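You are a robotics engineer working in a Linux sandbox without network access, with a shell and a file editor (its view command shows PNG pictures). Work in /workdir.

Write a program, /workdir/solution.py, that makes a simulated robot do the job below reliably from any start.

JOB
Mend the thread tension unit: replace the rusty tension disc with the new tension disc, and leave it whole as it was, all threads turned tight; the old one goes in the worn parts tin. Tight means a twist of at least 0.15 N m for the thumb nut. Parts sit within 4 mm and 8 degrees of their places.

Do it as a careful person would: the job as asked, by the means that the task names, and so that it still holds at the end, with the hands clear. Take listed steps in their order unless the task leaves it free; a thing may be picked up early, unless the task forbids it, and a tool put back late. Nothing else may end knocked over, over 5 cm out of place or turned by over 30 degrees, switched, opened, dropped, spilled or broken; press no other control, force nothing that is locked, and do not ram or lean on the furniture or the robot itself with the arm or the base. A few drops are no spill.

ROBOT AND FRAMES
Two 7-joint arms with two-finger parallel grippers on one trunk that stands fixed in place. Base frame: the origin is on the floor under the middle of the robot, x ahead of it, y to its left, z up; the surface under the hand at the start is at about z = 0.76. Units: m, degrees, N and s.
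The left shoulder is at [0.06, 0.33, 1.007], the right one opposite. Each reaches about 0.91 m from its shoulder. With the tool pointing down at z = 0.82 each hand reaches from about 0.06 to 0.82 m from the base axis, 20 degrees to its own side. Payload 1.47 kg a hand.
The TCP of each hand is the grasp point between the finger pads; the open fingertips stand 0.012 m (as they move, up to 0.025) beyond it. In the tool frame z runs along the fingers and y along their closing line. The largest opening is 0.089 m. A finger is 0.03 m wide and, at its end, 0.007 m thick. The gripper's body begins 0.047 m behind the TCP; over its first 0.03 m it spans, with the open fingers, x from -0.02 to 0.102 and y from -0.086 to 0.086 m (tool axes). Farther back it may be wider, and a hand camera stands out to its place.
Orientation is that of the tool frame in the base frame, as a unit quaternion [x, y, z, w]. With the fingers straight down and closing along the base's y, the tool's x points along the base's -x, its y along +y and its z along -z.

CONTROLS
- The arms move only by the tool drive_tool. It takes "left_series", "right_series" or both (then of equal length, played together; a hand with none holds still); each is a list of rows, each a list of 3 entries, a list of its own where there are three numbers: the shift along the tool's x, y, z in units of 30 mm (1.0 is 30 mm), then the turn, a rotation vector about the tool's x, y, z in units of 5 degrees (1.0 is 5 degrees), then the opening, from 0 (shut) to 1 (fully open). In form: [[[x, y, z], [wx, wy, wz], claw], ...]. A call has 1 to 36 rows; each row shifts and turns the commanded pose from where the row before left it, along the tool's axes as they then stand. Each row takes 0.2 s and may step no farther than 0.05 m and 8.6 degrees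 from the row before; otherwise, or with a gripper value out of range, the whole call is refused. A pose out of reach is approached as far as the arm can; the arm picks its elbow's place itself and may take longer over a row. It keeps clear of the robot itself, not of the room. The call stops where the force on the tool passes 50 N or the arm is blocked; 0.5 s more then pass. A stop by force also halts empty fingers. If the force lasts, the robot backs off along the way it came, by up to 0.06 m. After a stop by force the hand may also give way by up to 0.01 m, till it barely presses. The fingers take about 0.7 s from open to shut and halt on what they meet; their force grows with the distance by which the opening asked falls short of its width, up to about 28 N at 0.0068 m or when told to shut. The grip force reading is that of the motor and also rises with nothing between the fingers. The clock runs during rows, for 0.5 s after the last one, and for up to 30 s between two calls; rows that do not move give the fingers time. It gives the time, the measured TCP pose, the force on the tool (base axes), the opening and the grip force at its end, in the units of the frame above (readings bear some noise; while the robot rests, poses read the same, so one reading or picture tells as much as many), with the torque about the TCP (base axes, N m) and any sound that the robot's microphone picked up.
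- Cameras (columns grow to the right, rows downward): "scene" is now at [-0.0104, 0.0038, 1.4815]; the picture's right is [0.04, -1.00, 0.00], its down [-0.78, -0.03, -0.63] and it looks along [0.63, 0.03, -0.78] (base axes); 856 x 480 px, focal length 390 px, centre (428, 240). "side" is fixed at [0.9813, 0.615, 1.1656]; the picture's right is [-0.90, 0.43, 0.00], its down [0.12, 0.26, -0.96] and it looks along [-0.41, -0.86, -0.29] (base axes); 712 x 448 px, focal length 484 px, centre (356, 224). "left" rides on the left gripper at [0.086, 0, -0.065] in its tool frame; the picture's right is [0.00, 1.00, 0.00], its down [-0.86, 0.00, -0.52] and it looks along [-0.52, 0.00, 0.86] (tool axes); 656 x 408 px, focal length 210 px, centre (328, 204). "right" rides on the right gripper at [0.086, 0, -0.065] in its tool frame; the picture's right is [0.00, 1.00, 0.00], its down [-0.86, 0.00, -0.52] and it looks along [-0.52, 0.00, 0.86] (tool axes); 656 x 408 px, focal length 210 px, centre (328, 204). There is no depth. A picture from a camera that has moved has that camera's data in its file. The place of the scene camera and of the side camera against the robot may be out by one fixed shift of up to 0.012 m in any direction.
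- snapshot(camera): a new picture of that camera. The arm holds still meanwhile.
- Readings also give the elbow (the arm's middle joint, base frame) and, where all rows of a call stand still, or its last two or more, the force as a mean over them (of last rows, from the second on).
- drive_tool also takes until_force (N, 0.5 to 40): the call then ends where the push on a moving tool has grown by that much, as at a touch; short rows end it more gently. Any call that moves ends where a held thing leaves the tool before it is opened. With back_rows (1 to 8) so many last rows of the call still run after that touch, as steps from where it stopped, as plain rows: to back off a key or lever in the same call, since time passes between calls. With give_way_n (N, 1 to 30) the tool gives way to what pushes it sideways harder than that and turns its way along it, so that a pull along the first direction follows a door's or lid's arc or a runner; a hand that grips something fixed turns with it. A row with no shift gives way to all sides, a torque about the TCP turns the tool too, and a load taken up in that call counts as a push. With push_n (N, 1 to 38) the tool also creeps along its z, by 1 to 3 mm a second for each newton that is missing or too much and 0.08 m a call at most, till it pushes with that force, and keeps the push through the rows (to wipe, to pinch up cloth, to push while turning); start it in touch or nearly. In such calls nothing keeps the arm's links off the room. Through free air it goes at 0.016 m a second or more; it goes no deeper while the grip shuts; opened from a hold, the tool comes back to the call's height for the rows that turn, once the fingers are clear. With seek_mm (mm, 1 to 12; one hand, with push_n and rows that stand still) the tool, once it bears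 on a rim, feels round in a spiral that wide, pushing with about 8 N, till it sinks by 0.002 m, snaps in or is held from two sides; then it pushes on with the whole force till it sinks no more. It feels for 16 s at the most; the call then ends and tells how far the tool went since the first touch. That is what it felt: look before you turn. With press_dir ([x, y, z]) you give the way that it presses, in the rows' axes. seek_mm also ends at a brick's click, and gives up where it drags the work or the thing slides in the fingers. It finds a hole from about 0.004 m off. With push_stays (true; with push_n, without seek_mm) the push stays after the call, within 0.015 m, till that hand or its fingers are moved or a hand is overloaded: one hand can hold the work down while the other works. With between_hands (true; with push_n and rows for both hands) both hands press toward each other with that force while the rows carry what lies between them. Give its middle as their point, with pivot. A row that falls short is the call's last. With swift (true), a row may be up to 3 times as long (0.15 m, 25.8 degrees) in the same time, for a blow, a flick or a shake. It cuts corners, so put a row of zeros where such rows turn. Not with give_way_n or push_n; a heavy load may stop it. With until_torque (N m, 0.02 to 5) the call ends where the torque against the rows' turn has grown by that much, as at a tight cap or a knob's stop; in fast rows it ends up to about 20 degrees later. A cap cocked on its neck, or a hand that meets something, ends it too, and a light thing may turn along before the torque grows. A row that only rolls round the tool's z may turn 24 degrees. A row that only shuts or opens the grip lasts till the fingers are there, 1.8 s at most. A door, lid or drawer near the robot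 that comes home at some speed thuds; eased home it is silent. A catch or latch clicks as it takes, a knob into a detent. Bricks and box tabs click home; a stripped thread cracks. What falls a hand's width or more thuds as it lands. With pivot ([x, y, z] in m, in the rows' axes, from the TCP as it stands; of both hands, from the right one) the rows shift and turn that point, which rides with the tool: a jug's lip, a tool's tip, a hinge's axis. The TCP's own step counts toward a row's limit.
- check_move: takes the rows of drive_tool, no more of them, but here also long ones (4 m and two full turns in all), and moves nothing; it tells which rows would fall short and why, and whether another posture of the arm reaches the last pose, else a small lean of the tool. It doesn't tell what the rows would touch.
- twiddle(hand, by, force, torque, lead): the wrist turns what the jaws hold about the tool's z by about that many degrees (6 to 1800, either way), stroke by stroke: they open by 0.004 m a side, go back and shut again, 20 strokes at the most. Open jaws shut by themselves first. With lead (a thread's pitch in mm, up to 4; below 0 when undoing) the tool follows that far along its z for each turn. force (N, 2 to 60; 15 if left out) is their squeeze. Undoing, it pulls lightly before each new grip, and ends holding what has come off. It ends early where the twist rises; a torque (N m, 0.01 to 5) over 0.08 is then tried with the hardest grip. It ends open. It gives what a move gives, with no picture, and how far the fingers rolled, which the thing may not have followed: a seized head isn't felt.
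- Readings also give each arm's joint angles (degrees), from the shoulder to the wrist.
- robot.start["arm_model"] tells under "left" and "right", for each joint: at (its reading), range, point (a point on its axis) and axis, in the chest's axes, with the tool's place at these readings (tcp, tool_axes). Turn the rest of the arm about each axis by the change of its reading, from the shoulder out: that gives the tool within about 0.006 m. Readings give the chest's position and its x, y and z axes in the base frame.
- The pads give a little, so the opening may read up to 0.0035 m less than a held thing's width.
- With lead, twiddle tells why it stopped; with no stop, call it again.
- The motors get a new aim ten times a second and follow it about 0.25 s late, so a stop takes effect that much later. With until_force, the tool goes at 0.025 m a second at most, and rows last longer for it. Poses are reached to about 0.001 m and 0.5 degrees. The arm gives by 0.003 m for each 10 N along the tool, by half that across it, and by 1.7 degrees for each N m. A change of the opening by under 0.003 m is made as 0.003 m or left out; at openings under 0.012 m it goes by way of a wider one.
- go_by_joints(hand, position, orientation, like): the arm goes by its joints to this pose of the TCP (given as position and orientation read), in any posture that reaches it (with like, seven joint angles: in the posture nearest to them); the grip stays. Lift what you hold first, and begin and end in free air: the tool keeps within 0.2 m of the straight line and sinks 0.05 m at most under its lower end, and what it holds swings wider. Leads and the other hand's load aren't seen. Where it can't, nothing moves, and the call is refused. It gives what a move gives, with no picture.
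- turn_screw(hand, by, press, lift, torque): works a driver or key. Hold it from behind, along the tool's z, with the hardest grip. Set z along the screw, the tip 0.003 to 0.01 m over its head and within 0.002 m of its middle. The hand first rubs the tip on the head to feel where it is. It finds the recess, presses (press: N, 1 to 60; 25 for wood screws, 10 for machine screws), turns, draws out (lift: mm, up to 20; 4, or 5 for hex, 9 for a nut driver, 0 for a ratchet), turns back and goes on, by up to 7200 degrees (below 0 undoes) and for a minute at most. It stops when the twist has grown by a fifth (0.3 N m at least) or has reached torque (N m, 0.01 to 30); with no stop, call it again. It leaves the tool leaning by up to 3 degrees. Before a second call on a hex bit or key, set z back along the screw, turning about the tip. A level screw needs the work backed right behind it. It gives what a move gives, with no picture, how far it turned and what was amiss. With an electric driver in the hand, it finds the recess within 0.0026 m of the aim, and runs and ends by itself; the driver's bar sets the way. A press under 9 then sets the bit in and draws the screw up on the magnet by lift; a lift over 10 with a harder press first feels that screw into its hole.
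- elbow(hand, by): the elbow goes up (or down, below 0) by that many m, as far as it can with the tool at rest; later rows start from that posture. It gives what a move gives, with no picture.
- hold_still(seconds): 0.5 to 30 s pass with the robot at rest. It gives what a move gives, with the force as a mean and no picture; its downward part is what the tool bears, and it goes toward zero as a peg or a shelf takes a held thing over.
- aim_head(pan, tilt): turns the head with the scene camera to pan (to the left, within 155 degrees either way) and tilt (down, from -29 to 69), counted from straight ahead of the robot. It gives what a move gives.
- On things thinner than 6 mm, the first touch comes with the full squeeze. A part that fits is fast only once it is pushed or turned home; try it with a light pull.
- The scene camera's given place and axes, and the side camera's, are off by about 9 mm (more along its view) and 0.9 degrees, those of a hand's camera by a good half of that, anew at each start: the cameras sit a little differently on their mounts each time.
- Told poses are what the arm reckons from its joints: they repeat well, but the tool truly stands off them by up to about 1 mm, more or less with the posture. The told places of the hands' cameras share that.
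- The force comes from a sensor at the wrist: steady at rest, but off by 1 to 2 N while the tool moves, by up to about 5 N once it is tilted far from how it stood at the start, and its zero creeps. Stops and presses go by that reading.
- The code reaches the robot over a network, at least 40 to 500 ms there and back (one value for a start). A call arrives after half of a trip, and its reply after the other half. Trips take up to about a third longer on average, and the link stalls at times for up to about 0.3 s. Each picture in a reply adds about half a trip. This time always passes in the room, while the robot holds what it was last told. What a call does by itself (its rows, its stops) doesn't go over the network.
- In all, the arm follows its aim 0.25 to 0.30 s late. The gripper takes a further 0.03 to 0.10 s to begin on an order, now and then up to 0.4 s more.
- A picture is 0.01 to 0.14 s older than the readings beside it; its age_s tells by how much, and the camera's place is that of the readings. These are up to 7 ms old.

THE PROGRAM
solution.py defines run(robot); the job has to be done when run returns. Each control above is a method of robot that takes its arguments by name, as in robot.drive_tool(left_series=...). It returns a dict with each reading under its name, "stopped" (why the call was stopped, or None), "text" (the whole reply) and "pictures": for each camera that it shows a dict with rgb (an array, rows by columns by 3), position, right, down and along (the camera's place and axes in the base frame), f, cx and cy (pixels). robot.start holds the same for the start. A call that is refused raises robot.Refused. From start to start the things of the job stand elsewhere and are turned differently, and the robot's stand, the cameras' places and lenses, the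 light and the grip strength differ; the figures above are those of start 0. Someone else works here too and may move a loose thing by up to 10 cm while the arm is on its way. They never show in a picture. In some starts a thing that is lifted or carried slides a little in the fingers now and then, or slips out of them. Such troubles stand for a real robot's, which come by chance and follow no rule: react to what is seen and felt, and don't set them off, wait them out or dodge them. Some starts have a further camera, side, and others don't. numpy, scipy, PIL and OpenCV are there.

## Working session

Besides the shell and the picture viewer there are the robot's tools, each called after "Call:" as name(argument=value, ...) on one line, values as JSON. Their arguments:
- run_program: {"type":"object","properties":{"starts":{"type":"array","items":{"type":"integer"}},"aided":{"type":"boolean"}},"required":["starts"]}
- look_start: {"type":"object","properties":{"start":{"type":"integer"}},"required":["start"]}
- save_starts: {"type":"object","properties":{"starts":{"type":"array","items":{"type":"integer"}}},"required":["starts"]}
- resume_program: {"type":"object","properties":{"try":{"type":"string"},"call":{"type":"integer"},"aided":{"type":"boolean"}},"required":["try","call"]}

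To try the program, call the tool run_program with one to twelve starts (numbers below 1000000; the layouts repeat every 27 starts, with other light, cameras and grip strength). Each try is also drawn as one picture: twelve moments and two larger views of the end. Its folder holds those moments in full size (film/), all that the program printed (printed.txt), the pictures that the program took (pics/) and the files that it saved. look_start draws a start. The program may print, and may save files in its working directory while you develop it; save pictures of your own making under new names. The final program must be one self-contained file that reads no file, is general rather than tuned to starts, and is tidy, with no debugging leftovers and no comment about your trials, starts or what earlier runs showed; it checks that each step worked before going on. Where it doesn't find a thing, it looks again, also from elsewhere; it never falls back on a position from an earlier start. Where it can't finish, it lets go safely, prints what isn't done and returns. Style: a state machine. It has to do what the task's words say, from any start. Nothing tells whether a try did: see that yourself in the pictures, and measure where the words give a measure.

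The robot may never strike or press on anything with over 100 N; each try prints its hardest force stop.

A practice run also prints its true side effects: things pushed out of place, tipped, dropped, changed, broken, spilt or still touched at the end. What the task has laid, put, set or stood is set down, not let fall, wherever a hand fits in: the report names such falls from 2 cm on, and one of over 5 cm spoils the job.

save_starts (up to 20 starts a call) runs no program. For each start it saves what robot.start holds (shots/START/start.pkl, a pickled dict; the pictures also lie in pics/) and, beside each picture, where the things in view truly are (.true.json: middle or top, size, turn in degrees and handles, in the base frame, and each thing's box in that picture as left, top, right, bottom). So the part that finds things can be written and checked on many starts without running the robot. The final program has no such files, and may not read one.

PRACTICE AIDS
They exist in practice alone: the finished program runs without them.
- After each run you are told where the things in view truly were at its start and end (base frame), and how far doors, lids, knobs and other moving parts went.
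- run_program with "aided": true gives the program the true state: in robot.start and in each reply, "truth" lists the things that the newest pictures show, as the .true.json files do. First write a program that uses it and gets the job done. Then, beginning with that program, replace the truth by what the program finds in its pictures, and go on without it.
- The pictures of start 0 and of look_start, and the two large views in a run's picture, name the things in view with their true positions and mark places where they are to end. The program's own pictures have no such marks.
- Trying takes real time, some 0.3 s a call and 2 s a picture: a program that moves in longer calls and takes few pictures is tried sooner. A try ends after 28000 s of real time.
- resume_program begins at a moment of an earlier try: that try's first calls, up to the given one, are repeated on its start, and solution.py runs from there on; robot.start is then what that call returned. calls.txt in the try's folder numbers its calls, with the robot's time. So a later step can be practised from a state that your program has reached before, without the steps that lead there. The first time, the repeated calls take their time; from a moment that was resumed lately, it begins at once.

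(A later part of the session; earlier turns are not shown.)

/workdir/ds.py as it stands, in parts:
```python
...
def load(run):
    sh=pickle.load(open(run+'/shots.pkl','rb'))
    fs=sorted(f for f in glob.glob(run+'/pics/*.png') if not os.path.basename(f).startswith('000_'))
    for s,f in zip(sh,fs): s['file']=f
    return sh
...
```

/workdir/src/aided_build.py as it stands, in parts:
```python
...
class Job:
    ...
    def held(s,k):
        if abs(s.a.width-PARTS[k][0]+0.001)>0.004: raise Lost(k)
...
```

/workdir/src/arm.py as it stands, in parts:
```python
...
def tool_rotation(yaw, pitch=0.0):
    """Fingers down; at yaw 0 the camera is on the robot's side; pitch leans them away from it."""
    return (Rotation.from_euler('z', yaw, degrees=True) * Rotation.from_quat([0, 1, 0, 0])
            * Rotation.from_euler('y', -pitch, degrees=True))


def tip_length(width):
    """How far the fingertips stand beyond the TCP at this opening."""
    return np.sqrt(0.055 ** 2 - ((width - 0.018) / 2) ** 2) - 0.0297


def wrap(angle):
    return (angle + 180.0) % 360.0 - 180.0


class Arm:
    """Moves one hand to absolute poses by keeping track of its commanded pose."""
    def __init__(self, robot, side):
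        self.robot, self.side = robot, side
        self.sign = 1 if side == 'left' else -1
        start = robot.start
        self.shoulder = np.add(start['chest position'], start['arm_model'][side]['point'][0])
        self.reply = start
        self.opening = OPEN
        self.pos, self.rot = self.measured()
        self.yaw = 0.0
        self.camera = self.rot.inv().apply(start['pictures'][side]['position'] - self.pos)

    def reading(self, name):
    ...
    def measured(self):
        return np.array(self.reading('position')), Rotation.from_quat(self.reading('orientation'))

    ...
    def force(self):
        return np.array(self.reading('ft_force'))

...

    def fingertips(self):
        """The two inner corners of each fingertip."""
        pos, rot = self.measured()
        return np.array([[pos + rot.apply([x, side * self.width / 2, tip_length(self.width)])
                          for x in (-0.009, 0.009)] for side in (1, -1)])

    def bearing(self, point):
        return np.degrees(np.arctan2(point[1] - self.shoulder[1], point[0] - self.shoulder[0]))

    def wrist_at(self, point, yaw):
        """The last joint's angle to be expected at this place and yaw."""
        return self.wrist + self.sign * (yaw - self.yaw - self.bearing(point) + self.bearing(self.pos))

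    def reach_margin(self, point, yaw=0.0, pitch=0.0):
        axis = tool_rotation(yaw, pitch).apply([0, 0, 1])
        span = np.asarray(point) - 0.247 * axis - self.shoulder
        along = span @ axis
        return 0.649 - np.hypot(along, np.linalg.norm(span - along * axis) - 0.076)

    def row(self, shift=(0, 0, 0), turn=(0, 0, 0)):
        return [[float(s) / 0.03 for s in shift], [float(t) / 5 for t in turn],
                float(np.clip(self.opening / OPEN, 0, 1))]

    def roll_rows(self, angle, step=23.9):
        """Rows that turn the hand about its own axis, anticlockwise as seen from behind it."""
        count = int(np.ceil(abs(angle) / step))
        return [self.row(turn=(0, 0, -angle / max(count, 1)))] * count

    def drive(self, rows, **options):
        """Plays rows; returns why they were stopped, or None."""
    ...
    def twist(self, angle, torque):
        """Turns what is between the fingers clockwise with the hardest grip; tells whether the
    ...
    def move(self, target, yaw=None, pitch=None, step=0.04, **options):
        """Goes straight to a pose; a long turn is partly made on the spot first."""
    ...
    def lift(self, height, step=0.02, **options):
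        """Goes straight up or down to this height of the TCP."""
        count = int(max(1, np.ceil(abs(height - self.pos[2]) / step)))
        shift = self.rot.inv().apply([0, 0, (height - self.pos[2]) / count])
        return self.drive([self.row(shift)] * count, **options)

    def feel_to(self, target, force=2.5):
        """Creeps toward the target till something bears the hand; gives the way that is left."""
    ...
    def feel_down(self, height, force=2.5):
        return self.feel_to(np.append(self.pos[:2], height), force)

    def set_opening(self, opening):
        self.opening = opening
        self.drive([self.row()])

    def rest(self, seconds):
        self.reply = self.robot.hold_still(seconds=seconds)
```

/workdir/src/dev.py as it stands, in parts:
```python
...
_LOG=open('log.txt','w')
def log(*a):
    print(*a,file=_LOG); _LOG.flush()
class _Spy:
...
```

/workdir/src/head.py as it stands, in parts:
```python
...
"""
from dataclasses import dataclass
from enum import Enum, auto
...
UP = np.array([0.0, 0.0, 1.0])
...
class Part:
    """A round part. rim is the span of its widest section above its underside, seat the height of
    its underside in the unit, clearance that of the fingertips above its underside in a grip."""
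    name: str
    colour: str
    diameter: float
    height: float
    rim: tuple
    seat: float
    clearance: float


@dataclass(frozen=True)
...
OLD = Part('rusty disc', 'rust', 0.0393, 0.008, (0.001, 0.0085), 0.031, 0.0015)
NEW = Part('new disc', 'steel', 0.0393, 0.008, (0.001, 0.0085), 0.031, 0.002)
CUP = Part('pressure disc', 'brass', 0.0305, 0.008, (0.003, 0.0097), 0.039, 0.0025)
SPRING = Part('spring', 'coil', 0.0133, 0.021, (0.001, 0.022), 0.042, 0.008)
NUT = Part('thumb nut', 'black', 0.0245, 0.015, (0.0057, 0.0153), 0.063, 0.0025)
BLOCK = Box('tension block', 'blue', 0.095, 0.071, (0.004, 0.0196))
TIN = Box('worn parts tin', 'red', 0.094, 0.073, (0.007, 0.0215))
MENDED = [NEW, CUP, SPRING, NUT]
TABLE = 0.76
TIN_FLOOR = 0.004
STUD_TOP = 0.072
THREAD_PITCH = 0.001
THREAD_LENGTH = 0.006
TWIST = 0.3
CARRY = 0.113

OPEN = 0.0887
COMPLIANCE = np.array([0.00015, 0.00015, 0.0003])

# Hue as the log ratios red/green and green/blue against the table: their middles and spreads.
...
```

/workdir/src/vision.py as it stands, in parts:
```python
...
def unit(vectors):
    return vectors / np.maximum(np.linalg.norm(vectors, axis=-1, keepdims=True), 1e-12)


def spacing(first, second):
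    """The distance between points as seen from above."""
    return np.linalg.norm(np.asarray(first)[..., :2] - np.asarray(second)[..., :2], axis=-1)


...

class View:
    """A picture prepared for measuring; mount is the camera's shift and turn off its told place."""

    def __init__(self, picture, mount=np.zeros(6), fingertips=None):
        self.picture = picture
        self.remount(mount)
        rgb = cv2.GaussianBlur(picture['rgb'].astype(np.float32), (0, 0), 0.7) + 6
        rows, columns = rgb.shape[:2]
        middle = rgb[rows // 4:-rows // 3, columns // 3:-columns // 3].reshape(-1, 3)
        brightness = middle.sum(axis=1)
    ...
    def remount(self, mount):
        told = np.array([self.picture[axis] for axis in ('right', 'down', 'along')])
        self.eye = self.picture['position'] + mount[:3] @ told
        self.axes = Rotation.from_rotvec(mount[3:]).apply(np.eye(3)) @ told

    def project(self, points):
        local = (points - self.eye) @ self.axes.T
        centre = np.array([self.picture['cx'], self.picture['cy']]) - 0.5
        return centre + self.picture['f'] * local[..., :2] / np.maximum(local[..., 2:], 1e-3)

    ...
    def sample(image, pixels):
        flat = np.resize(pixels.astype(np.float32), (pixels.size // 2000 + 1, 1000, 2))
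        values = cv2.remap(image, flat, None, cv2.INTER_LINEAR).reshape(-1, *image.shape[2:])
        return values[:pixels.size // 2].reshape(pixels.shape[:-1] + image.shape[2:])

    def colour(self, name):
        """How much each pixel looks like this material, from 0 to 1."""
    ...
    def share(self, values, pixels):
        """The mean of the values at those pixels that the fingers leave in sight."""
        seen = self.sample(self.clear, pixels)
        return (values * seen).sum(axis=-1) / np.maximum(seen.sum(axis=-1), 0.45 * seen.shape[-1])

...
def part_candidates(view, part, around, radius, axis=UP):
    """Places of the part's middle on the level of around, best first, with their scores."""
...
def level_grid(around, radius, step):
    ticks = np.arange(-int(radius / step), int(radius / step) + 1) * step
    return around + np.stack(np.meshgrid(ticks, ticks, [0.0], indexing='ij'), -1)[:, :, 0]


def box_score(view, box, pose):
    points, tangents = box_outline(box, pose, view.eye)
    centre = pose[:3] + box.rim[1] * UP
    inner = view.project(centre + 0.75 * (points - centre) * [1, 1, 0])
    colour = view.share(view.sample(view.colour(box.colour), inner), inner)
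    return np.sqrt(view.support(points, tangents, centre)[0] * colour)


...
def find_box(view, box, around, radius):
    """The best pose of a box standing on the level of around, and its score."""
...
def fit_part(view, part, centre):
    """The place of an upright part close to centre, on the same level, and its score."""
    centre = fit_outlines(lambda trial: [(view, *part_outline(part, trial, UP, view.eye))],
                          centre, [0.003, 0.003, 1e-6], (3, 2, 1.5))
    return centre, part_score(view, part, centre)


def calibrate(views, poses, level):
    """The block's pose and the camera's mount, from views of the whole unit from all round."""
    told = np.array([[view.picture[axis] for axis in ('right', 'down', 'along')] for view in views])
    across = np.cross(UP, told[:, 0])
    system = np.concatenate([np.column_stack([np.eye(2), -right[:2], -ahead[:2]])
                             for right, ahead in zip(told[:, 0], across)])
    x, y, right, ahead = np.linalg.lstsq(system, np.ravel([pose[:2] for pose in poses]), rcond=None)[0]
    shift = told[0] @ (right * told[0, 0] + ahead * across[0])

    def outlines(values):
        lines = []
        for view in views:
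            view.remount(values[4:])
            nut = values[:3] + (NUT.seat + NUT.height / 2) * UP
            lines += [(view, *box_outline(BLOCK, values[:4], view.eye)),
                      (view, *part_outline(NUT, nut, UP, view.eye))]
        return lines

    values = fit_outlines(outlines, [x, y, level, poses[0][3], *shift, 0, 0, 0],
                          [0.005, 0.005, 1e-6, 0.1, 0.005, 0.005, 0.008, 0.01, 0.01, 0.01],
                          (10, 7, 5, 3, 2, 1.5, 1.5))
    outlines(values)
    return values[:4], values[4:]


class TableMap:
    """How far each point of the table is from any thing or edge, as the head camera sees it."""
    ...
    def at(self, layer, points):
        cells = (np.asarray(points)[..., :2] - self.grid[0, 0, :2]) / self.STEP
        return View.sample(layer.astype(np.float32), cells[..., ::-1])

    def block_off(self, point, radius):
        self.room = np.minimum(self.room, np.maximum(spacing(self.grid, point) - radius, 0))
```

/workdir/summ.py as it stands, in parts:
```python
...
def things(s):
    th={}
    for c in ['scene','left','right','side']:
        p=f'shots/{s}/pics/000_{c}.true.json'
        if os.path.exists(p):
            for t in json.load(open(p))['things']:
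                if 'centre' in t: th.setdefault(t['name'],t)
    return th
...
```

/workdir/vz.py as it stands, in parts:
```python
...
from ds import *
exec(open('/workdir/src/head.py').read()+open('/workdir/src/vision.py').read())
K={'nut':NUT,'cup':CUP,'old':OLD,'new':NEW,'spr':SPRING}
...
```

```bash
cd /workdir; cat > src/job.py <<'E'


# ---------------------------------------------------------------- job

class State(Enum):
    SURVEY = auto()
    MEASURE = auto()
    CHOOSE = auto()
    UNSCREW = auto()
    TAKE_OFF = auto()
    PUT_ASIDE = auto()
    DISCARD = auto()
    PICK = auto()
    SEARCH = auto()
    FIT = auto()
    SCREW_DOWN = auto()
    TIGHTEN = auto()
    INSPECT = auto()
    RECOVER = auto()
    DONE = auto()


class Setback(Exception):
    """A step has failed, but the job can go on."""


class GiveUp(Exception):
    """The job can't be finished."""


class Job:
    """The state machine: each state is the method of its name and returns the next state."""

    def __init__(self, robot):
        self.robot = robot
        self.arms = [Arm(robot, side) for side in ('left', 'right')]
        self.arm = self.map = self.overview = self.nut_top = None
        self.mount = np.zeros(6)
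        self.level = TABLE
        self.boxes = {}
        self.places = {}
        self.stack = [OLD, CUP, SPRING, NUT]
        self.held = self.wanted = None
        self.nut_rise = 0.0
        self.misfits = 0
        self.discarded = self.tight = False

    def work(self):
        state, setbacks = State.SURVEY, 0
        while state is not State.DONE:
            try:
                state = getattr(self, state.name.lower())()
            except (Setback, self.robot.Refused) as setback:
                setbacks += 1
                if setbacks > MOST_SETBACKS:
                    raise GiveUp(str(setback)) from setback
                print(f'{state.name}: {setback}')
                state = State.RECOVER

    # ------------------------------------------------------------ states

    def survey(self):
        """Finds the things roughly, and chooses the arm that reaches them best."""
        self.park(self.arms)
        for view in self.head_views():
            block, score = find_box(view, BLOCK, np.array([0.6, 0.0, self.level]), 0.4)
            if score > 0.6:
                break
        else:
            raise GiveUp('the tension unit is nowhere to be seen')
        self.overview = (view, block)
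        self.boxes = {BLOCK: block}
        tin, score = find_box(view, TIN, block[:3], 0.45)
        if score > 0.4:
            self.boxes[TIN] = tin
        discs = part_candidates(view, NEW, block[:3] + NEW.height / 2 * UP, 0.35)
        self.places = {NEW: centre for score, centre in discs[:1] if score > 0.5}

        def strain(arm):
            margins = [arm.reach_margin(self.above(point))
                       for point in [*self.boxes.values(), *self.places.values()]]
            lacking = np.maximum(0.02 - np.array(margins), 0)
            return 9 * lacking[0] + lacking.sum() - 0.01 * margins[0]

        self.arm = min(self.arms, key=strain)
        return State.MEASURE

    def measure(self):
        """Calibrates the hand camera on the unit, feels the unit's height and maps the table."""
        arm, (overview, rough) = self.arm, self.overview
        back = unit((arm.shoulder - self.stud) * [1, 1, 0])
        arm.opening = 0.05
        self.go(self.above(self.stud + 0.06 * back, 0.22), self.yaw_for(self.stud, -110), 0)
        views = [self.look()]
        poses = [self.see_box(views[0], BLOCK, 0.3)]
        for wrist in (-130, -35, 55, 145):
            if poses[-1] is None:
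                raise Setback('the tension unit is not where it was seen')
            self.go(self.above(poses[0], 0.13), self.yaw_for(poses[0], wrist), 0)
            views.append(self.look())
            poses.append(self.see_box(views[-1], BLOCK, 0.25))
        if poses[-1] is None:
            raise Setback('the tension unit is not where it was seen')
        self.boxes[BLOCK], mount = calibrate(views, poses, self.level)
        if min(box_score(view, BLOCK, self.boxes[BLOCK]) for view in views[1:]) < 0.5:
            raise Setback('the views of the tension unit do not agree')
        self.nut_top = self.feel_top()
        self.level = self.nut_top - NUT.seat - NUT.height
        self.boxes[BLOCK], self.mount = calibrate(views, poses, self.level)
        shift = self.stud - rough[:3]
        overview.eye = overview.eye + shift
        self.map = TableMap(overview, self.stud)
        self.places = {part: centre + shift for part, centre in self.places.items()}
        if TIN in self.boxes:
            self.boxes[TIN][:3] += shift
        return State.CHOOSE

    def choose(self):
        """Decides on the next step from what is on the stud and in the hand."""
        in_order = self.stack == MENDED[:len(self.stack)] and self.discarded
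        if self.held is OLD:
            return State.DISCARD
        if self.held:
            due = in_order and self.held is MENDED[len(self.stack)]
            return State.FIT if due and self.misfits < 2 else State.PUT_ASIDE
        if self.stack and not in_order:
            return State.UNSCREW if self.stack[-1] is NUT else State.TAKE_OFF
        if self.stack != MENDED:
            self.wanted = MENDED[len(self.stack)] if self.discarded else OLD
            return State.PICK
        return State.INSPECT if self.tight else State.SCREW_DOWN

    def unscrew(self):
        self.tight = False
        self.reach_nut(-STROKE / 2)
        for _ in range(14):
            self.regrip_nut(-STROKE / 2)
            self.arm.drive(self.arm.roll_rows(STROKE))
            self.nut_rise = min(self.nut_rise + THREAD_PITCH * STROKE / 360, THREAD_LENGTH)
            if self.nut_rise > 0.7 * THREAD_LENGTH and self.comes_away():
                self.held = self.stack.pop()
                self.lift_clear()
                return State.CHOOSE
        raise Setback('the thumb nut does not come off')

    def take_off(self):
        """Lifts the topmost part off the stud."""
        arm, part = self.arm, self.stack[-1]
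        seat = part.seat + THREAD_LENGTH * (part is NUT)
        arm.opening = part.diameter + 0.012
        self.hover_over_stud(-110)
        self.descend(self.above(self.stud, self.grip_height(part, seat)))
        arm.set_opening(part.squeeze)
        self.held = self.stack.pop()
        if not self.holds():
            self.held, self.wanted = None, part
            self.let_go(part)
            self.places[part] = self.stud
            return State.SEARCH
        if part is CUP and self.stack == [OLD]:
            self.shed_old_disc()
        self.lift_clear()
        return State.CHOOSE

    def put_aside(self):
        """Stands the held part on a bare spot of the table."""
        arm, part = self.arm, self.held
        for _ in range(6):
            spot = self.free_spot()
            grip = self.above(spot, self.grip_height(part))
            self.hover(grip, *self.best_pose(grip, part.diameter + 0.014, [arm.pitch]))
            patch = level_grid(spot, 0.03, 0.002).reshape(-1, 3)
            view = self.look()
            pixels = view.project(patch)
            if view.share(view.sample(view.colour('table'), pixels), pixels) > 0.9:
                break
            self.map.block_off(spot, 0.02)
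        else:
            raise Setback('there is no bare spot on the table')
        if self.set_down(grip) > 0.006:
            self.map.block_off(spot, 0.02)
            raise Setback(f'something is under the {part.name}')
        self.places[part] = spot + part.height / 2 * UP
        self.held, self.misfits = None, 0
        self.let_go(part)
        return State.CHOOSE

    def discard(self):
        """Sets the rusty disc down in the tin."""
        arm = self.arm
        for _ in range(4):
            tin = self.boxes[TIN] if TIN in self.boxes else self.search_box(TIN)
            grip = self.above(tin, self.grip_height(OLD, TIN_FLOOR))
            self.hover(grip, *self.best_pose(grip, 0.05, closing=np.degrees(tin[3])))
            seen = self.see_box(self.look(), TIN)
            self.boxes[TIN] = self.search_box(TIN) if seen is None else seen
            if seen is not None and spacing(seen, tin) < 0.02 and abs(np.sin(seen[3] - tin[3])) < 0.3:
                break
        else:
            raise Setback('the tin does not stay in its place')
        if self.set_down(self.grip_point(OLD, seen[:3] + TIN_FLOOR * UP)) > 0.012:
            raise Setback('the rusty disc does not get down into the tin')
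        self.held = None
        self.let_go(OLD, 0.007)
        self.discarded = self.sees_old_disc_in_tin(self.look())
        self.places[OLD] = seen[:3]
        return State.CHOOSE

    def pick(self):
        """Picks the wanted part up from where it stands."""
        arm, part = self.arm, self.wanted
        arm.opening = part.diameter + 0.016
        for _ in range(4):
            if part not in self.places:
                return State.SEARCH
            place = self.places[part]
            grip = self.above(place, self.grip_height(part, place[2] - part.height / 2 - self.level))
            self.hover(grip, *self.best_pose(grip, arm.opening))
            seen = self.see_part(self.look(), part, place, 0.12, 0.55)
            if not seen:
                return State.SEARCH
            self.places[part] = seen[0]
            if spacing(seen[0], place) < 0.012:
                break
        grip = self.grip_point(part, self.places[part] - part.height / 2 * UP)
        self.go(grip + 0.035 * UP)
        self.descend(grip)
        arm.set_opening(part.squeeze)
        self.held = part
        self.misfits = 2 if abs(arm.pitch) > 2 else 0
        self.check_grip()
        self.lift_clear()
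        return State.CHOOSE

    def search(self):
        """Looks for the wanted part from several sides."""
        part = self.wanted
        around = self.places.pop(part, self.stud)
        around = self.above(around, part.height / 2)
        for view in self.views_round(around):
            if part is OLD and self.sees_old_disc_in_tin(view):
                self.discarded = True
                return State.CHOOSE
            for centre in self.see_part(view, part, around, 0.25, 0.4):
                grip = self.above(centre, self.grip_height(part))
                self.hover(grip, *self.best_pose(grip, part.diameter + 0.016))
                for confirmed in self.see_part(self.look(), part, centre, 0.04, 0.55):
                    self.places[part] = confirmed
                    return State.PICK
        raise GiveUp(f'the {part.name} is nowhere to be seen')

    def fit(self):
        """Lowers the held part over the stud onto its seat; gives the nut its first turn."""
        arm, part = self.arm, self.held
        seated = self.grip_height(part, part.seat + THREAD_LENGTH * (part is NUT))
        self.misfits += 1
        view = self.hover_over_stud(150 if part is NUT else -110)
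        offset = self.held_offset(view)
        self.go(self.above(self.stud - offset, self.grip_height(part, STUD_TOP + 0.007)))
        if not self.thread_on(self.level + seated):
            raise Setback(f'the {part.name} does not go over the stud')
        if part is NUT:
            arm.drive(arm.roll_rows(-290), push_n=4, pivot=arm.rot.inv().apply(offset).tolist())
            self.check_grip()
            if self.comes_away():
                raise Setback('the thumb nut has not caught its thread')
            self.nut_rise = arm.measured()[0][2] - self.level - self.grip_height(NUT, NUT.seat)
        self.stack.append(part)
        self.held = None
        self.let_go(part)
        return State.CHOOSE

    def screw_down(self):
        self.reach_nut(STROKE / 2)
        for _ in range(14):
            self.regrip_nut(STROKE / 2)
            step = 23.9 if self.nut_rise > 0.002 else 12
            if 'torque' in (self.arm.drive(self.arm.roll_rows(-STROKE, step), until_torque=0.1) or ''):
                return State.TIGHTEN
            self.nut_rise = max(self.nut_rise - THREAD_PITCH * STROKE / 360, 0)
        raise Setback('the thumb nut does not come to its seat')

    def tighten(self):
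        self.regrip_nut(0)
        for _ in range(6):
            reached, rolled = self.arm.twist(45, TWIST)
            if reached and rolled < 10:
                self.nut_rise, self.tight = 0.0, True
                self.let_go(NUT)
                return State.CHOOSE
        raise Setback('the thumb nut does not get tight')

    def inspect(self):
        """Checks that the unit is as tall as it was and the rusty disc in the tin; clears away."""
        self.hover_over_stud(self.arm.sign * self.arm.wrist)
        self.nut_rise = self.feel_top() - self.nut_top
        if self.nut_rise > 0.003:
            self.tight = False
            raise Setback('the thumb nut stands too high')
        self.withdraw()
        return State.DONE

    def recover(self):
        """Gets the hand clear, and finds out where a part that it has lost has gone."""
        arm = self.arm
        if self.map is None:
            self.withdraw()
            return State.SURVEY
        if self.holds() and not arm.lift(max(arm.pos[2], self.level + CARRY), until_force=6):
            return State.CHOOSE
        part, self.held = self.held, None
        self.let_go(part)
        if part is None:
            return State.CHOOSE
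        if spacing(arm.pos, self.stud) < 0.015:
            self.stack.append(part)
            return State.TAKE_OFF
        self.wanted, self.places[part] = part, arm.pos
        return State.SEARCH

    # ------------------------------------------------------------ places

    @property
    def stud(self):
        """The point of the table under the stud."""
        return self.boxes[BLOCK][:3]

    def above(self, point, height=CARRY):
        return np.array([point[0], point[1], self.level + height])

    @staticmethod
    def grip_height(part, underside=0.0):
        """The TCP's height over the table in an upright grip, with the part's underside this high."""
        return underside + part.clearance + tip_length(part.diameter)

    def grip_point(self, part, foot):
        """Where the TCP of the hand, leaning as it does, holds the part that stands on foot."""
        axis = self.arm.rot.apply([0, 0, 1])
        tips = foot + (part.clearance + 0.008 * np.hypot(*axis[:2])) * UP
        return tips - tip_length(part.diameter) * axis + 0.004 * axis * [1, 1, 0]

    def yaw_for(self, point, wrist):
        """The yaw at which the wrist stands at this angle, counted anticlockwise from above."""
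        arm = self.arm
        return arm.yaw + wrist - arm.sign * arm.wrist_at(point, arm.yaw)

    def best_pose(self, grip, opening, pitches=(0, 8, -8, 16, -16, 24, -24, 32, -32), closing=None):
        """The yaw and pitch in which the hand reaches a grip and stays clearest of other things."""
        arm = self.arm
        fingers = [[x, side * (opening / 2 + y), z] for side in (1, -1) for x in (-0.015, 0.015)
                   for y, z in ((0.007, 0.024), (0.015, 0.004), (0.03, -0.02), (0.042, -0.047))]
        housing = [[x, y, -0.047] for x in (0.05, 0.075, 0.102) for y in (-0.025, 0, 0.025)]

        def cost(pose):
            yaw, pitch = pose
            rotation = tool_rotation(yaw, pitch)
            hand = grip + rotation.apply(fingers + housing)
            height = hand[:, 2] - self.level
            reach = min(arm.reach_margin(point, yaw, pitch) for point in (grip, self.hover_point(grip, rotation)))
            near_stud = np.maximum(0.05 - spacing(hand, self.stud), 0)[height < 0.09]
            near_things = np.maximum(0.015 - self.map.at(self.map.room, hand), 0)[height < 0.04]
            low = np.maximum(0.04 - height[len(fingers):], 0)
            askew = 0 if closing is None else np.cos(np.radians(yaw - closing)) ** 2
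            return (5000 * max(0.012 - reach, 0) + 3000 * (near_stud.sum() + low.sum()) + 200 * near_things.sum()
                    + abs(pitch) + 15 * askew + 20 * max(0, -np.cos(np.radians(yaw))) + 0.02 * abs(yaw - arm.yaw))

        yaws = [yaw for yaw in range(-400, 400, 10) if abs(arm.wrist_at(grip, yaw)) < 140]
        return min(((yaw, pitch) for pitch in pitches for yaw in yaws), key=cost)

    def hover_point(self, grip, rotation):
        axis = rotation.apply([0, 0, 1])
        return grip + axis * (self.level + CARRY - grip[2]) / axis[2]

    def free_spot(self):
        """A point of the table near the unit, in easy reach, with room all round it."""
        grid = self.map.grid
        lacking = [0.06 - self.map.room, 0.08 - self.map.margin, 0.1 - spacing(grid, self.stud),
                   spacing(grid, self.arm.shoulder) - 0.66]
        lacking += [0.075 - spacing(grid, place) for part, place in self.places.items()
                    if part not in self.stack and part is not self.held]
        cost = spacing(grid, self.stud) + 5 * np.maximum(lacking, 0).sum(axis=0)
        return grid.reshape(-1, 3)[cost.argmin()]

    # ------------------------------------------------------------ looking

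    def look(self):
        side = self.arm.side
        return View(self.robot.snapshot(camera=side)['pictures'][side], self.mount, self.arm.fingertips())

    def head_views(self):
        for pan, tilt in ((0, 50), (20, 45), (-20, 45), (0, 62)):
            self.robot.aim_head(pan=pan, tilt=tilt)
            yield View(self.robot.snapshot(camera='scene')['pictures']['scene'])

    def views_round(self, point):
        """Pictures of the table from above a point, and then from places round it."""
        arm = self.arm
        for ahead, aside, yaw in ((0, 0, 0), (0, 0, 80), (0, 0, -80), (-0.12, 0, 0), (0, 0.18, 0), (0, -0.18, 0)):
            place = self.above(point + [ahead, aside, 0], 0.19)
            while arm.reach_margin(place) < 0.015:
                place += 0.01 * unit((arm.shoulder - place) * [1, 1, 0])
            wrist = arm.sign * arm.wrist_at(place, arm.bearing(place) + yaw)
            self.lift_clear()
            self.go(place, self.yaw_for(place, np.clip(wrap(wrist), -150, 150)), 0)
            yield self.look()

    def see_box(self, view, box, least=0.5):
        pose, score = find_box(view, box, self.boxes.get(box, self.stud)[:3], 0.14 if box in self.boxes else 0.45)
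        log('   box', box.name, pose, score)
        return pose if score > least else None

    def search_box(self, box):
        around = self.boxes.get(box, self.stud)[:3]
        for view in self.views_round(around):
            pose, score = find_box(view, box, around, 0.45)
            if score > 0.5:
                self.boxes[box] = pose
                return pose
        raise GiveUp(f'the {box.name} is nowhere to be seen')

    def see_part(self, view, part, around, radius, least):
        """The places on the level of around where the picture shows the part, best first."""
        others = [(self.stud + height * UP, 0.02) for height in np.arange(0.02, 0.08, 0.01)]
        others += [(place, other.diameter / 2) for other, place in self.places.items()
                   if other is not part and other not in self.stack]
        found = [fit_part(view, part, centre) for score, centre in part_candidates(view, part, around, radius)
                 if score > least - 0.1 and self.map.at(self.map.margin, centre) > 0
                 and all(np.linalg.norm(np.cross(unit(centre - view.eye), point - view.eye)) > size
                         for point, size in others)]
        log('   part', part.name, found)
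        return [centre for centre, score in sorted(found, key=lambda each: -each[1]) if score > least]

    def sees_old_disc_in_tin(self, view):
        tin = self.see_box(view, TIN, 0.4)
        if tin is None:
            return False
        floor = tin[:3] + (TIN_FLOOR + OLD.height / 2) * UP
        return any(score > 0.4 and spacing(centre, floor) < 0.032
                   for score, centre in part_candidates(view, OLD, floor, 0.03))

    def held_offset(self, view):
        """How far the held part's middle stands off the hand's axis."""
        part, tcp = self.held, self.arm.tcp_in(view.picture)
        expected = tcp + (part.height / 2 - self.grip_height(part)) * UP
        found = part_candidates(view, part, expected, 0.008)
        centre, score = fit_part(view, part, found[0][1] if found else expected)
        log('   held', part.name, self.arm.rot.inv().apply(centre - expected).round(4), score)
        return (centre - expected) * (score > 0.25)

    # ------------------------------------------------------------ handling

    def holds(self):
        return self.held is not None and abs(self.arm.width - self.held.diameter) < 0.003

    def check_grip(self):
        if self.held and not self.holds():
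            raise Setback(f'the {self.held.name} is not in the fingers')

    def go(self, target, yaw=None, pitch=None):
        stopped = self.arm.move(target, yaw, pitch)
        self.check_grip()
        if stopped or np.linalg.norm(self.arm.measured()[0] - target) > 0.006:
            raise Setback(f'the hand did not get to its place ({stopped})')

    def descend(self, target):
        if self.arm.feel_to(target) > 0.003:
            raise Setback('something is in the way of the fingers')

    def lift_clear(self):
        """Rises to the height at which the hand travels, gently while a part is on the stud."""
        arm, height = self.arm, self.level + CARRY
        if arm.pos[2] < height - 0.002:
            on_stud = self.held and spacing(arm.pos, self.stud) < 0.015
            stopped = arm.lift(height, 0.005, until_force=6) if on_stud else arm.lift(height)
            self.check_grip()
            if stopped:
                raise Setback(f'the hand is held back ({stopped})')

    def hover(self, grip, yaw, pitch):
        self.lift_clear()
        self.go(self.hover_point(grip, tool_rotation(yaw, pitch)), yaw, pitch)

    def hover_over_stud(self, wrist):
        """Goes over the stud and measures its place anew; gives the last picture."""
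        for _ in range(4):
            before = self.stud
            self.lift_clear()
            self.go(self.above(before, CARRY + 0.002), self.yaw_for(before, wrist), 0)
            view = self.look()
            seen = self.see_box(view, BLOCK)
            self.boxes[BLOCK] = self.search_box(BLOCK) if seen is None else seen
            if seen is not None and spacing(seen, before) < 0.008:
                return view
        raise Setback('the tension unit does not stay in its place')

    def set_down(self, grip):
        """Lowers the held part till it rests; gives how much higher than the grip point that is."""
        self.go(grip + 0.03 * UP)
        left = self.arm.feel_down(grip[2] - 0.008, 2)
        self.check_grip()
        return left - 0.008

    def let_go(self, part, gap=0.012):
        arm = self.arm
        arm.set_opening(max(arm.width, part.diameter if part else 0) + gap)
        self.lift_clear()

    def feel_top(self):
        """The height of the nut's top, felt with the fingers shut."""
        arm = self.arm
        arm.opening = 0.0
        self.go(self.above(self.stud, CARRY + 0.006))
        arm.set_opening(0.0)
        if arm.feel_down(self.level + CARRY - 0.035, 2) < 0.003:
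            raise Setback('the top of the tension unit is not to be felt')
        top = arm.measured()[0][2] - SHUT_TIP
        arm.lift(top + 0.035)
        return top

    def shed_old_disc(self):
        """Holds the pressure disc just off its seat till the rusty disc no longer clings to it."""
        arm = self.arm
        arm.lift(arm.pos[2] + 0.01, 0.005, until_force=6)
        for _ in range(20):
            self.check_grip()
            view = self.look()
            toward = unit((view.eye - self.stud) * [1, 1, 0])
            spokes = Rotation.from_euler('z', np.linspace(-35, 35, 9)[:, None], degrees=True).apply(toward)
            rim = self.above(self.stud, OLD.seat + 0.003) + OLD.diameter / 2 * spokes
            if view.sample(view.colour(OLD.colour), view.project(rim)).mean() > 0.2:
                return
            arm.rest(1.5)
        arm.feel_down(self.level + self.grip_height(CUP, CUP.seat), 2)
        self.stack.append(CUP)
        self.held = None
        raise Setback('the rusty disc clings to the pressure disc')

    def thread_on(self, seated):
        """Feels the held part over the stud's tip and down to this height of the TCP."""
        arm = self.arm
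        on_tip = self.level + self.grip_height(self.held, STUD_TOP)
        for _ in range(4):
            arm.feel_down(seated - 0.005, 2)
            self.check_grip()
            height = arm.measured()[0][2]
            if height < seated + (0.0015 if self.held is NUT else 0.003):
                return True
            if height > on_tip - 0.004:
                arm.drive([arm.row()] * 3, push_n=4, seek_mm=4)
            else:
                arm.rest(0.5)
                arm.move(arm.pos + 2 * COMPLIANCE * arm.force * [1, 1, 0])
                arm.feel_down(seated - 0.005, 4)
            self.check_grip()
            if arm.measured()[0][2] < seated + (0.0015 if self.held is NUT else 0.003):
                return True
        return False

    def comes_away(self):
        """Pulls lightly at the nut, and tells whether it follows."""
        arm = self.arm
        height = arm.measured()[0][2]
        arm.lift(height + 0.0028)
        if arm.measured()[0][2] > height + 0.0013 and abs(arm.force[2]) < 3:
            return True
        arm.lift(height)
        return False

    def reach_nut(self, wrist):
        self.arm.opening = NUT.diameter + 0.012
        self.hover_over_stud(0.9 * wrist)
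        self.descend(self.above(self.stud, self.grip_height(NUT, NUT.seat + self.nut_rise)))

    def regrip_nut(self, wrist):
        """Opens, turns the hand back to this wrist angle and takes hold of the nut again."""
        arm = self.arm
        arm.opening = NUT.diameter + 0.012
        grip = self.above(self.stud, self.grip_height(NUT, NUT.seat + self.nut_rise))
        arm.drive([arm.row(), arm.row(arm.rot.inv().apply(grip - arm.pos))]
                  + arm.roll_rows(wrist - arm.sign * arm.wrist))
        arm.set_opening(NUT.squeeze)
        if abs(arm.width - NUT.diameter) > 0.003:
            raise Setback('the thumb nut is not between the fingers')

    def park(self, arms):
        for arm in arms:
            arm.move([0.36, arm.sign * 0.46, 1.08], arm.sign * 45, 0)

    def withdraw(self):
        arm = self.arm
        arm.lift(max(arm.pos[2], self.level + CARRY))
        arm.move(self.above(arm.pos + 0.12 * unit(arm.shoulder - arm.pos), 0.25), pitch=0)

    def abandon(self, reason):
        """Sets down what the hand holds, clears away and tells what is left to do."""
        if self.arm:
            with suppress(Setback, self.robot.Refused):
                if self.holds():
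                    self.put_aside()
            with suppress(Setback, self.robot.Refused):
                if self.holds():
                    self.arm.feel_down(self.level, 2)
                self.held = None
                self.let_go(None)
                self.withdraw()
        fitted = self.stack == MENDED[:len(self.stack)]
        left = ['put the rusty disc in the tin'] * (not self.discarded)
        left += [f'fit the {part.name}' for part in MENDED[len(self.stack) if fitted else 0:]]
        left += ['tighten the thumb nut'] * (not self.tight)
        print(f'Stopped: {reason}. Not done: {", ".join(left) or "the last check"}.')


def run(robot):
    job = Job(robot)
    try:
        job.work()
    except GiveUp as reason:
        job.abandon(reason)
    else:
        print('The tension unit is mended.')
E
python3 - <<'E'
import re
p='/workdir/src/head.py'; s=open(p).read()
s=s.replace("from dataclasses import dataclass","from contextlib import suppress\nfrom dataclasses import dataclass")
s=s.replace("""    its underside in the unit, clearance that of the fingertips above its underside in a grip.\"\"\"""","""    its underside in the unit, clearance that of the fingertips above its underside in a grip, and
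    squeeze the opening asked of the fingers to hold it.\"\"\"""")
s=s.replace("    clearance: float\n","    clearance: float\n    squeeze: float = 0.0\n")
s=s.replace("0.042, 0.008)","0.042, 0.008, 0.009)")
s=s.replace("CARRY = 0.113\n","CARRY = 0.113\nSTROKE = 320\nMOST_SETBACKS = 15\n")
s=s.replace("OPEN = 0.0887\n","OPEN = 0.0887\nSHUT_TIP = 0.024\n")
s=s.rstrip('\n')+'\n'
open(p,'w').write(s)
p='/workdir/src/arm.py'; s=open(p).read()
s=s.replace("""        self.camera = self.rot.inv().apply(start['pictures'][side]['position'] - self.pos)
""","""        picture = start['pictures'][side]
        self.seen_tcp = told_axes(picture) @ (self.pos - picture['position'])
""")
s=s.replace("""    def fingertips(self):""","""    def tcp_in(self, picture):
        \"\"\"Where the TCP was as this hand's camera took the picture.\"\"\"
        return picture['position'] + self.seen_tcp @ told_axes(picture)

    def fingertips(self):""")
open(p,'w').write(s)
p='/workdir/src/vision.py'; s=open(p).read()
s=s.replace("""class View:
""","""def told_axes(picture):
    return np.array([picture[axis] for axis in ('right', 'down', 'along')])


class View:
""",1)
s=s.replace("told = np.array([self.picture[axis] for axis in ('right', 'down', 'along')])","told = told_axes(self.picture)")
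s=s.replace("told = np.array([[view.picture[axis] for axis in ('right', 'down', 'along')] for view in views])","told = np.array([told_axes(view.picture) for view in views])")
open(p,'w').write(s)
E
cat > build.sh <<'E'
#!/bin/bash
# dev build: ./build.sh dev [extra files]; final: ./build.sh
cd /workdir
if [ "$1" = dev ]; then shift; cat src/head.py src/vision.py src/arm.py src/job.py "$@" src/dev.py > solution.py
else cat src/head.py src/vision.py src/arm.py src/job.py | grep -v '^ *log(' > solution.py; fi
python3 -c "compile(open('solution.py').read(),'s','exec')"; python3 -m pyflakes solution.py 2>/dev/null; wc -l solution.py
E
chmod +x build.sh; ./build.sh dev
python3 -c "
import pickle
s=pickle.load(open('/workdir/shots/0/start.pkl','rb')); print({k:(type(v),v if k!='rgb' else 0) for k,v in s['pictures']['left'].items()}); print(s['left_position'],s['left_orientation'])"
grep -h "feel_down<go" runs/013_start*/log.txt | grep STOP | cut -c1-150; grep -h "torque" runs/013_start*/log.txt | grep STOP | head -3 | cut -c1-330;  ls runs/014_start9; grep -h -A12 twiddle runs/014_start9/printed.txt | head -40 | cut -c1-300
```

```text
1236 solution.py
{'position': (<class 'numpy.ndarray'>, array([0.3663, 0.0978, 1.0854])), 'right': (<class 'numpy.ndarray'>, array([0.e+00, 1.e+00, 2.e-04])), 'down': (<class 'numpy.ndarray'>, array([ 8.562e-01, -1.000e-04,  5.165e-01])), 'along': (<class 'numpy.ndarray'>, array([ 5.165e-01,  1.000e-04, -8.562e-01])), 'f': (<class 'float'>, 209.8), 'cx': (<class 'float'>, 328.0), 'cy': (<class 'float'>, 204.0), 'age_s': (<class 'float'>, 0.029), 'rgb': (<class 'numpy.ndarray'>, 0)}
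[0.4526, 0.0969, 1.0208] [0.0, 1.0, 0.0, 0.0]
#19 21s drive<lift<feel_down<go r [588.9, -108.2, 862.8] ln0.0,0.0 yw76 j146 F[0.0, 0.2, 0.0] Tz0.01 w0.0/23 STOP 6 (right hand): force 
#113 162s drive<lift<feel_down<go r [523.7, 49.7, 789.6] ln0.0,-0.1 yw30 j-135 F[0.0, 0.4, 0.2] Tz0.02 w39.3/28 STOP 11 (right hand): force old[524, 5
#19 22s drive<lift<feel_down<go r [644.7, -74.6, 862.3] ln-0.1,0.1 yw33 j142 F[-0.1, -0.2, 0.0] Tz0.00 w0.0/19 STOP 6 (right hand): force 
#115 157s drive<lift<feel_down<go r [506.7, 59.1, 790.9] ln-0.0,-0.1 yw-20 j-137 F[0.0, 0.2, 0.7] Tz0.01 w40.0/27 STOP 11 (right hand): force old[507,
#19 25s drive<lift<feel_down<go r [727.2, -140.4, 861.9] ln0.2,-0.0 yw66 j147 F[-0.4, -0.3, 1.1] Tz0.01 w0.0/18 STOP 6 (right hand): force 
#19 25s drive<lift<feel_down<go r [629.6, -170.9, 861.7] ln-0.2,-0.2 yw53 j140 F[0.1, 0.0, 0.6] Tz-0.01 w0.0/23 STOP 6 (right hand): force 
#113 166s drive<lift<feel_down<go r [559.1, -7.9, 789.9] ln0.0,0.0 yw-0 j-124 F[-0.3, 0.2, 0.1] Tz0.00 w39.6/28 STOP 11 (right hand): force old[558, -
#19 25s drive<lift<feel_down<go r [712.5, -122.5, 861.8] ln0.0,0.0 yw68 j146 F[0.1, 0.1, 0.9] Tz0.00 w0.0/20 STOP 6 (right hand): force 
#117 175s drive<lift<feel_down<go r [583.2, -12.7, 790.7] ln0.3,-0.1 yw-20 j-95 F[0.1, -0.2, 0.8] Tz0.01 w39.2/28 STOP 11 (right hand): force old[584,
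#19 30s drive<lift<feel_down<go r [626.9, 43.6, 861.9] ln-0.3,0.0 yw48 j142 F[-0.7, 0.0, 0.1] Tz0.01 w0.0/20 STOP 5 (right hand): force 
#113 196s drive<lift<feel_down<go r [788.3, -75.5, 795.9] ln11.6,20.2 yw-120 j-69 F[-0.5, -0.7, 0.0] Tz0.03 w40.1/28 STOP 10 (right hand): force old[7
#19 24s drive<lift<feel_down<go l [710.0, 79.9, 862.2] ln-0.3,0.1 yw-41 j142 F[0.0, 0.2, 0.0] Tz0.00 w0.0/22 STOP 6 (left hand): force 
#115 172s drive<lift<feel_down<go l [552.6, 184.0, 789.7] ln0.1,-0.1 yw30 j-143 F[0.2, -0.2, -0.2] Tz-0.01 w39.9/28 STOP 12 (left hand): force old[553
#19 23s drive<lift<feel_down<go r [659.3, -157.3, 862.8] ln0.1,0.1 yw69 j145 F[-0.2, -0.2, 1.1] Tz0.01 w0.0/23 STOP 6 (right hand): force 
#19 25s drive<lift<feel_down<go r [703.0, -281.4, 862.0] ln0.1,-0.2 yw38 j138 F[-0.5, -0.2, 0.5] Tz0.00 w0.0/23 STOP 6 (right hand): force 
#111 158s drive<lift<feel_down<go r [566.6, 31.7, 790.2] ln0.0,0.2 yw-0 j-127 F[-0.3, 0.2, -0.2] Tz0.01 w40.0/29 STOP 11 (right hand): force old[567, 
#19 23s drive<lift<feel_down<go r [542.7, -44.3, 862.7] ln-0.0,0.1 yw30 j142 F[-0.3, -0.4, 0.8] Tz0.00 w0.0/22 STOP 6 (right hand): force 
#19 25s drive<lift<feel_down<go l [581.7, -113.1, 861.9] ln-0.3,0.2 yw-61 j142 F[-0.2, 0.2, 0.7] Tz0.00 w0.0/20 STOP 6 (left hand): force 
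#111 178s drive<lift<feel_down<go l [578.9, 215.1, 789.8] ln0.1,-0.2 yw30 j-140 F[-0.5, -0.3, 0.4] Tz0.01 w38.8/28 STOP 11 (left hand): force old[579,
#19 23s drive<lift<feel_down<go l [467.2, 90.6, 861.0] ln0.1,-0.0 yw-23 j141 F[0.0, 0.0, 0.6] Tz0.00 w0.0/21 STOP 6 (left hand): force 
#115 180s drive<lift<feel_down<go l [467.5, 238.0, 789.0] ln-0.1,0.0 yw-50 j94 F[-0.4, 0.1, 0.4] Tz0.01 w39.2/27 STOP 12 (left hand): force old[468, 2
#212 324s drive<go r [587.6, -108.4, 848.1] ln-0.1,-0.1 yw116 j112 F[-0.5, -0.4, 0.2] Tz-0.05 w24.8/28 STOP 28 (right hand): the torque grew by the amount asked nut[588, -108, 830] y-22 t0
#216 327s drive<go r [640.7, -76.3, 848.0] ln0.4,-0.2 yw54 j123 F[-1.1, 0.1, 0.2] Tz-0.10 w25.2/28 STOP 29 (right hand): the torque grew by the amount asked spr[640, -77, 812] y-134 t0 nut[641, -76, 830] y-76 t0
#228 356s drive<go r [623.0, -173.9, 848.3] ln-0.0,0.2 yw91 j100 F[-1.3, -1.5, 0.0] Tz-0.08 w24.7/28 STOP 27 (right hand): the torque grew by the amount asked new[623, -174, 795] y47 t0 cup[623, -174, 803] y-135 t0 nut[623, -174, 830] y-15 t0
calls.txt
film
film.png
printed.txt
solution.py
```

```bash
cd /workdir; python3 - <<'E'
p='/workdir/src/job.py'; s=open(p).read()
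def rep(a,b,n=1):
    global s
    assert s.count(a)>=1,a
    s=s.replace(a,b)
rep('''        """The yaw at which the wrist stands at this angle, counted anticlockwise from above."""
        arm = self.arm
        return arm.yaw + wrist - arm.sign * arm.wrist_at(point, arm.yaw)''','''        """The yaw at which the last joint stands at this angle."""
        arm = self.arm
        return arm.yaw + arm.sign * (wrist - arm.wrist_at(point, arm.yaw))''')
rep("self.yaw_for(self.stud, -110)","self.yaw_for(self.stud, EASY_WRIST)")
rep("(-130, -35, 55, 145)","(EASY_WRIST, -25, 60, 145)")
rep("self.hover_over_stud(-110)","self.hover_over_stud(EASY_WRIST)")
rep("self.hover_over_stud(150 if part is NUT else -110)","self.hover_over_stud(150 * arm.sign if part is NUT else EASY_WRIST)")
rep("self.hover_over_stud(self.arm.sign * self.arm.wrist)","self.hover_over_stud(self.arm.wrist)")
rep("self.hover_over_stud(0.9 * wrist)","self.hover_over_stud(0.9 * self.arm.sign * wrist)")
rep("wrist = arm.sign * arm.wrist_at(place, arm.bearing(place) + yaw)","wrist = arm.wrist_at(place, arm.bearing(place) + yaw)")
rep("if self.set_down(grip) > 0.006:","if self.set_down(self.grip_point(part, spot)) > 0.006:")
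rep('''        if self.holds() and not arm.lift(max(arm.pos[2], self.level + CARRY), until_force=6):
            return State.CHOOSE
        part, self.held = self.held, None
''','''        if self.holds() and self.rise():
            return State.CHOOSE
        stuck = self.holds()
        part, self.held = self.held, None
''')
rep('''            return State.TAKE_OFF
        self.wanted''','''            return State.CHOOSE if stuck else State.TAKE_OFF
        self.wanted''')
rep(s[s.index("    def lift_clear(self):"):s.index("    def hover(self")],'''    def rise(self):
        """Rises to the height at which the hand travels, unless the stud keeps hold of the part."""
        arm, start, height = self.arm, self.arm.pos[2], self.level + CARRY
        if start > height - 0.002:
            return True
        if not self.held or spacing(arm.pos, self.stud) > 0.015:
            return not arm.lift(height)
        stopped = arm.lift(height, 0.005, until_force=6)
        if stopped and self.holds():
            arm.feel_down(start)
        return not stopped

    def lift_clear(self):
        risen = self.rise()
        self.check_grip()
        if not risen:
            raise Setback('the hand is held back')

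''')
open(p,'w').write(s)
p='/workdir/src/head.py'; s=open(p).read()
rep("STROKE = 320\n","STROKE = 320\nEASY_WRIST = -110\n")
open(p,'w').write(s)
p='/workdir/src/dev.py'; s=open(p).read()
rep("def log(*a):\n","np.set_printoptions(precision=4,suppress=True,legacy='1.25')\ndef log(*a):\n")
open(p,'w').write(s)
E
python3 -c "import numpy; print(numpy.__version__); numpy.set_printoptions(precision=4,suppress=True,legacy='1.25')"; ./build.sh dev
```

```text
2.3.5
1247 solution.py
```

Call:
run_program(starts=[10,12], aided=true)

```text
start 10: the program ran to its end; ended at 370 s after 183 calls; force stops 0; side effects: none; picture: runs/016_start10/film.png
truly, at the start (base frame, m): tension block middle [0.6, -0.192, 0.796], turned -75.0 degrees; new tension disc middle [0.705, -0.141, 0.764], turned -129.0 degrees; brass pressure disc middle [0.6, -0.192, 0.803], turned -75.0 degrees; tension spring middle [0.6, -0.192, 0.812], turned -75.0 degrees; thumb nut middle [0.6, -0.192, 0.83], turned -75.0 degrees; rusty tension disc middle [0.6, -0.192, 0.795], turned -75.0 degrees; worn parts tin top [0.56, -0.012, 0.764], turned -111.0 degrees; worn parts tin middle [0.56, -0.012, 0.771], turned -111.0 degrees; felt offcut middle [0.688, 0.04, 0.765], turned -20.0 degrees; scrap tray middle [0.7, 0.04, 0.775], turned -90.0 degrees; felt offcut middle [0.715, 0.074, 0.765], turned -90.0 degrees; felt offcut middle [0.712, 0.006, 0.765], turned 50.0 degrees
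truly, at the end (base frame, m): tension block middle [0.599, -0.192, 0.796], turned -75.0 degrees; new tension disc middle [0.598, -0.192, 0.795], turned -140.0 degrees; brass pressure disc middle [0.598, -0.192, 0.803], turned -63.0 degrees; tension spring middle [0.597, -0.193, 0.812], turned -83.0 degrees; thumb nut middle [0.599, -0.192, 0.83], turned -37.0 degrees; rusty tension disc middle [0.562, -0.012, 0.768], turned -79.0 degrees; worn parts tin top [0.56, -0.012, 0.764], turned -111.0 degrees; worn parts tin middle [0.56, -0.012, 0.771], turned -111.0 degrees; felt offcut middle [0.712, 0.006, 0.765], turned 50.0 degrees; felt offcut middle [0.688, 0.04, 0.765], turned -20.0 degrees; scrap tray middle [0.7, 0.04, 0.775], turned -90.0 degrees; stitch length dial middle [0.894, -0.299, 0.978], turned to -20.0 degrees (shut -60.0, open 60.0); stitch pattern dial middle [0.894, -0.299, 0.895], turned to -60.0 degrees (shut -60.0, open 60.0); felt offcut middle [0.715, 0.074, 0.765], turned -90.0 degrees
truly, parts that move: speed slider slides from 0 (shut) to 40 (open) mm: 0 at the start, 0 to 0 on the way, 0 at the end; stitch length dial turns from -60 (shut) to 60 (open) degrees: -20 at the start, -20 to -20 on the way, -20 at the end; stitch pattern dial turns from -60 (shut) to 60 (open) degrees: -60 at the start, -60 to -60 on the way, -60 at the end; reverse button slides from 0 (shut) to 3 (open) mm: -0 at the start, -0 to -0 on the way, -0 at the end; power switch slides from 0 (shut) to 22 (open) mm: 0 at the start, 0 to 0 on the way, 0 at the end; start stop button slides from 0 (shut) to 3 (open) mm: -0 at the start, -0 to -0 on the way, -0 at the end; accessory drawer slides from 0 (shut) to 65 (open) mm: 0 at the start, 0 to 0 on the way, 0 at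 the end; bobbin cover slides from 0 (shut) to 34 (open) mm: 0 at the start, 0 to 0 on the way, 0 at the end
The tension unit is mended.

start 12: the program ran to its end; ended at 377 s after 195 calls; force stops 0; side effects: none; picture: runs/016_start12/film.png
truly, at the start (base frame, m): tension block middle [0.609, 0.054, 0.796], turned -119.0 degrees; new tension disc middle [0.528, -0.076, 0.764], turned 121.0 degrees; brass pressure disc middle [0.609, 0.054, 0.803], turned -119.0 degrees; tension spring middle [0.609, 0.054, 0.812], turned -119.0 degrees; thumb nut middle [0.609, 0.054, 0.83], turned -119.0 degrees; rusty tension disc middle [0.609, 0.054, 0.795], turned -119.0 degrees; worn parts tin top [0.467, 0.13, 0.764], turned -75.0 degrees; stitch length dial middle [0.794, -0.099, 0.978], turned to -20.0 degrees (shut -60.0, open 60.0); worn parts tin middle [0.467, 0.13, 0.771], turned -75.0 degrees; stitch pattern dial middle [0.794, -0.099, 0.895], turned to -60.0 degrees (shut -60.0, open 60.0); felt offcut middle [0.588, 0.24, 0.765], turned -20.0 degrees; scrap tray middle [0.6, 0.24, 0.775], turned -90.0 degrees; speed slider middle [0.795, 0.05, 0.983], slid to 0.0 (shut 0.0, open 0.04); bobbin winder lever middle [0.837, -0.058, 1.043], slid to -0.0 (shut 0.0, open 0.02); felt offcut middle [0.615, 0.274, 0.765], turned -90.0 degrees; bobbin winder shaft middle [0.845, -0.11, 1.039], turned to 0.0 degrees (shut 0.0, open 360.0)
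truly, at the end (base frame, m): tension block middle [0.609, 0.054, 0.796], turned -120.0 degrees; new tension disc middle [0.609, 0.054, 0.795], turned 168.0 degrees; brass pressure disc middle [0.609, 0.054, 0.803], turned -123.0 degrees; tension spring middle [0.611, 0.054, 0.812], turned -143.0 degrees; thumb nut middle [0.609, 0.054, 0.83], turned 145.0 degrees; rusty tension disc middle [0.468, 0.131, 0.768], turned -140.0 degrees; worn parts tin top [0.467, 0.13, 0.764], turned -75.0 degrees; worn parts tin middle [0.467, 0.13, 0.771], turned -75.0 degrees; felt offcut middle [0.612, 0.206, 0.765], turned 50.0 degrees; scrap tray middle [0.6, 0.24, 0.775], turned -90.0 degrees; speed slider middle [0.795, 0.05, 0.983], slid to 0.0 (shut 0.0, open 0.04); reverse button middle [0.8, 0.167, 0.978], slid to -0.0 (shut 0.0, open 0.003); start stop button middle [0.8, 0.167, 0.942], slid to -0.0 (shut 0.0, open 0.003); felt offcut middle [0.615, 0.274, 0.765], turned -90.0 degrees; bobbin cover middle [0.773, 0.16, 0.829], slid to 0.0 (shut 0.0, open 0.034); presser foot lever middle [0.82, 0.112, 0.909], turned to -0.0 degrees (shut 0.0, open 55.0)
truly, parts that move: stitch length dial turns from -60 (shut) to 60 (open) degrees: -20 at the start, -20 to -20 on the way, -20 at the end; stitch pattern dial turns from -60 (shut) to 60 (open) degrees: -60 at the start, -60 to -60 on the way, -60 at the end; speed slider slides from 0 (shut) to 40 (open) mm: 0 at the start, 0 to 0 on the way, 0 at the end; bobbin winder lever slides from 0 (shut) to 20 (open) mm: -0 at the start, -0 to -0 on the way, -0 at the end; bobbin winder shaft turns from 0 (shut) to 360 (open) degrees: 0 at the start, 0 to 0 on the way, 0 at the end; power switch slides from 0 (shut) to 22 (open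) mm: 0 at the start, 0 to 0 on the way, 0 at the end; handwheel turns from 0 (shut) to 360 (open) degrees: -0 at the start, -0 to -0 on the way, -0 at the end; reverse button slides from 0 (shut) to 3 (open) mm: -0 at the start, -0 to -0 on the way, -0 at the end
The tension unit is mended.
```

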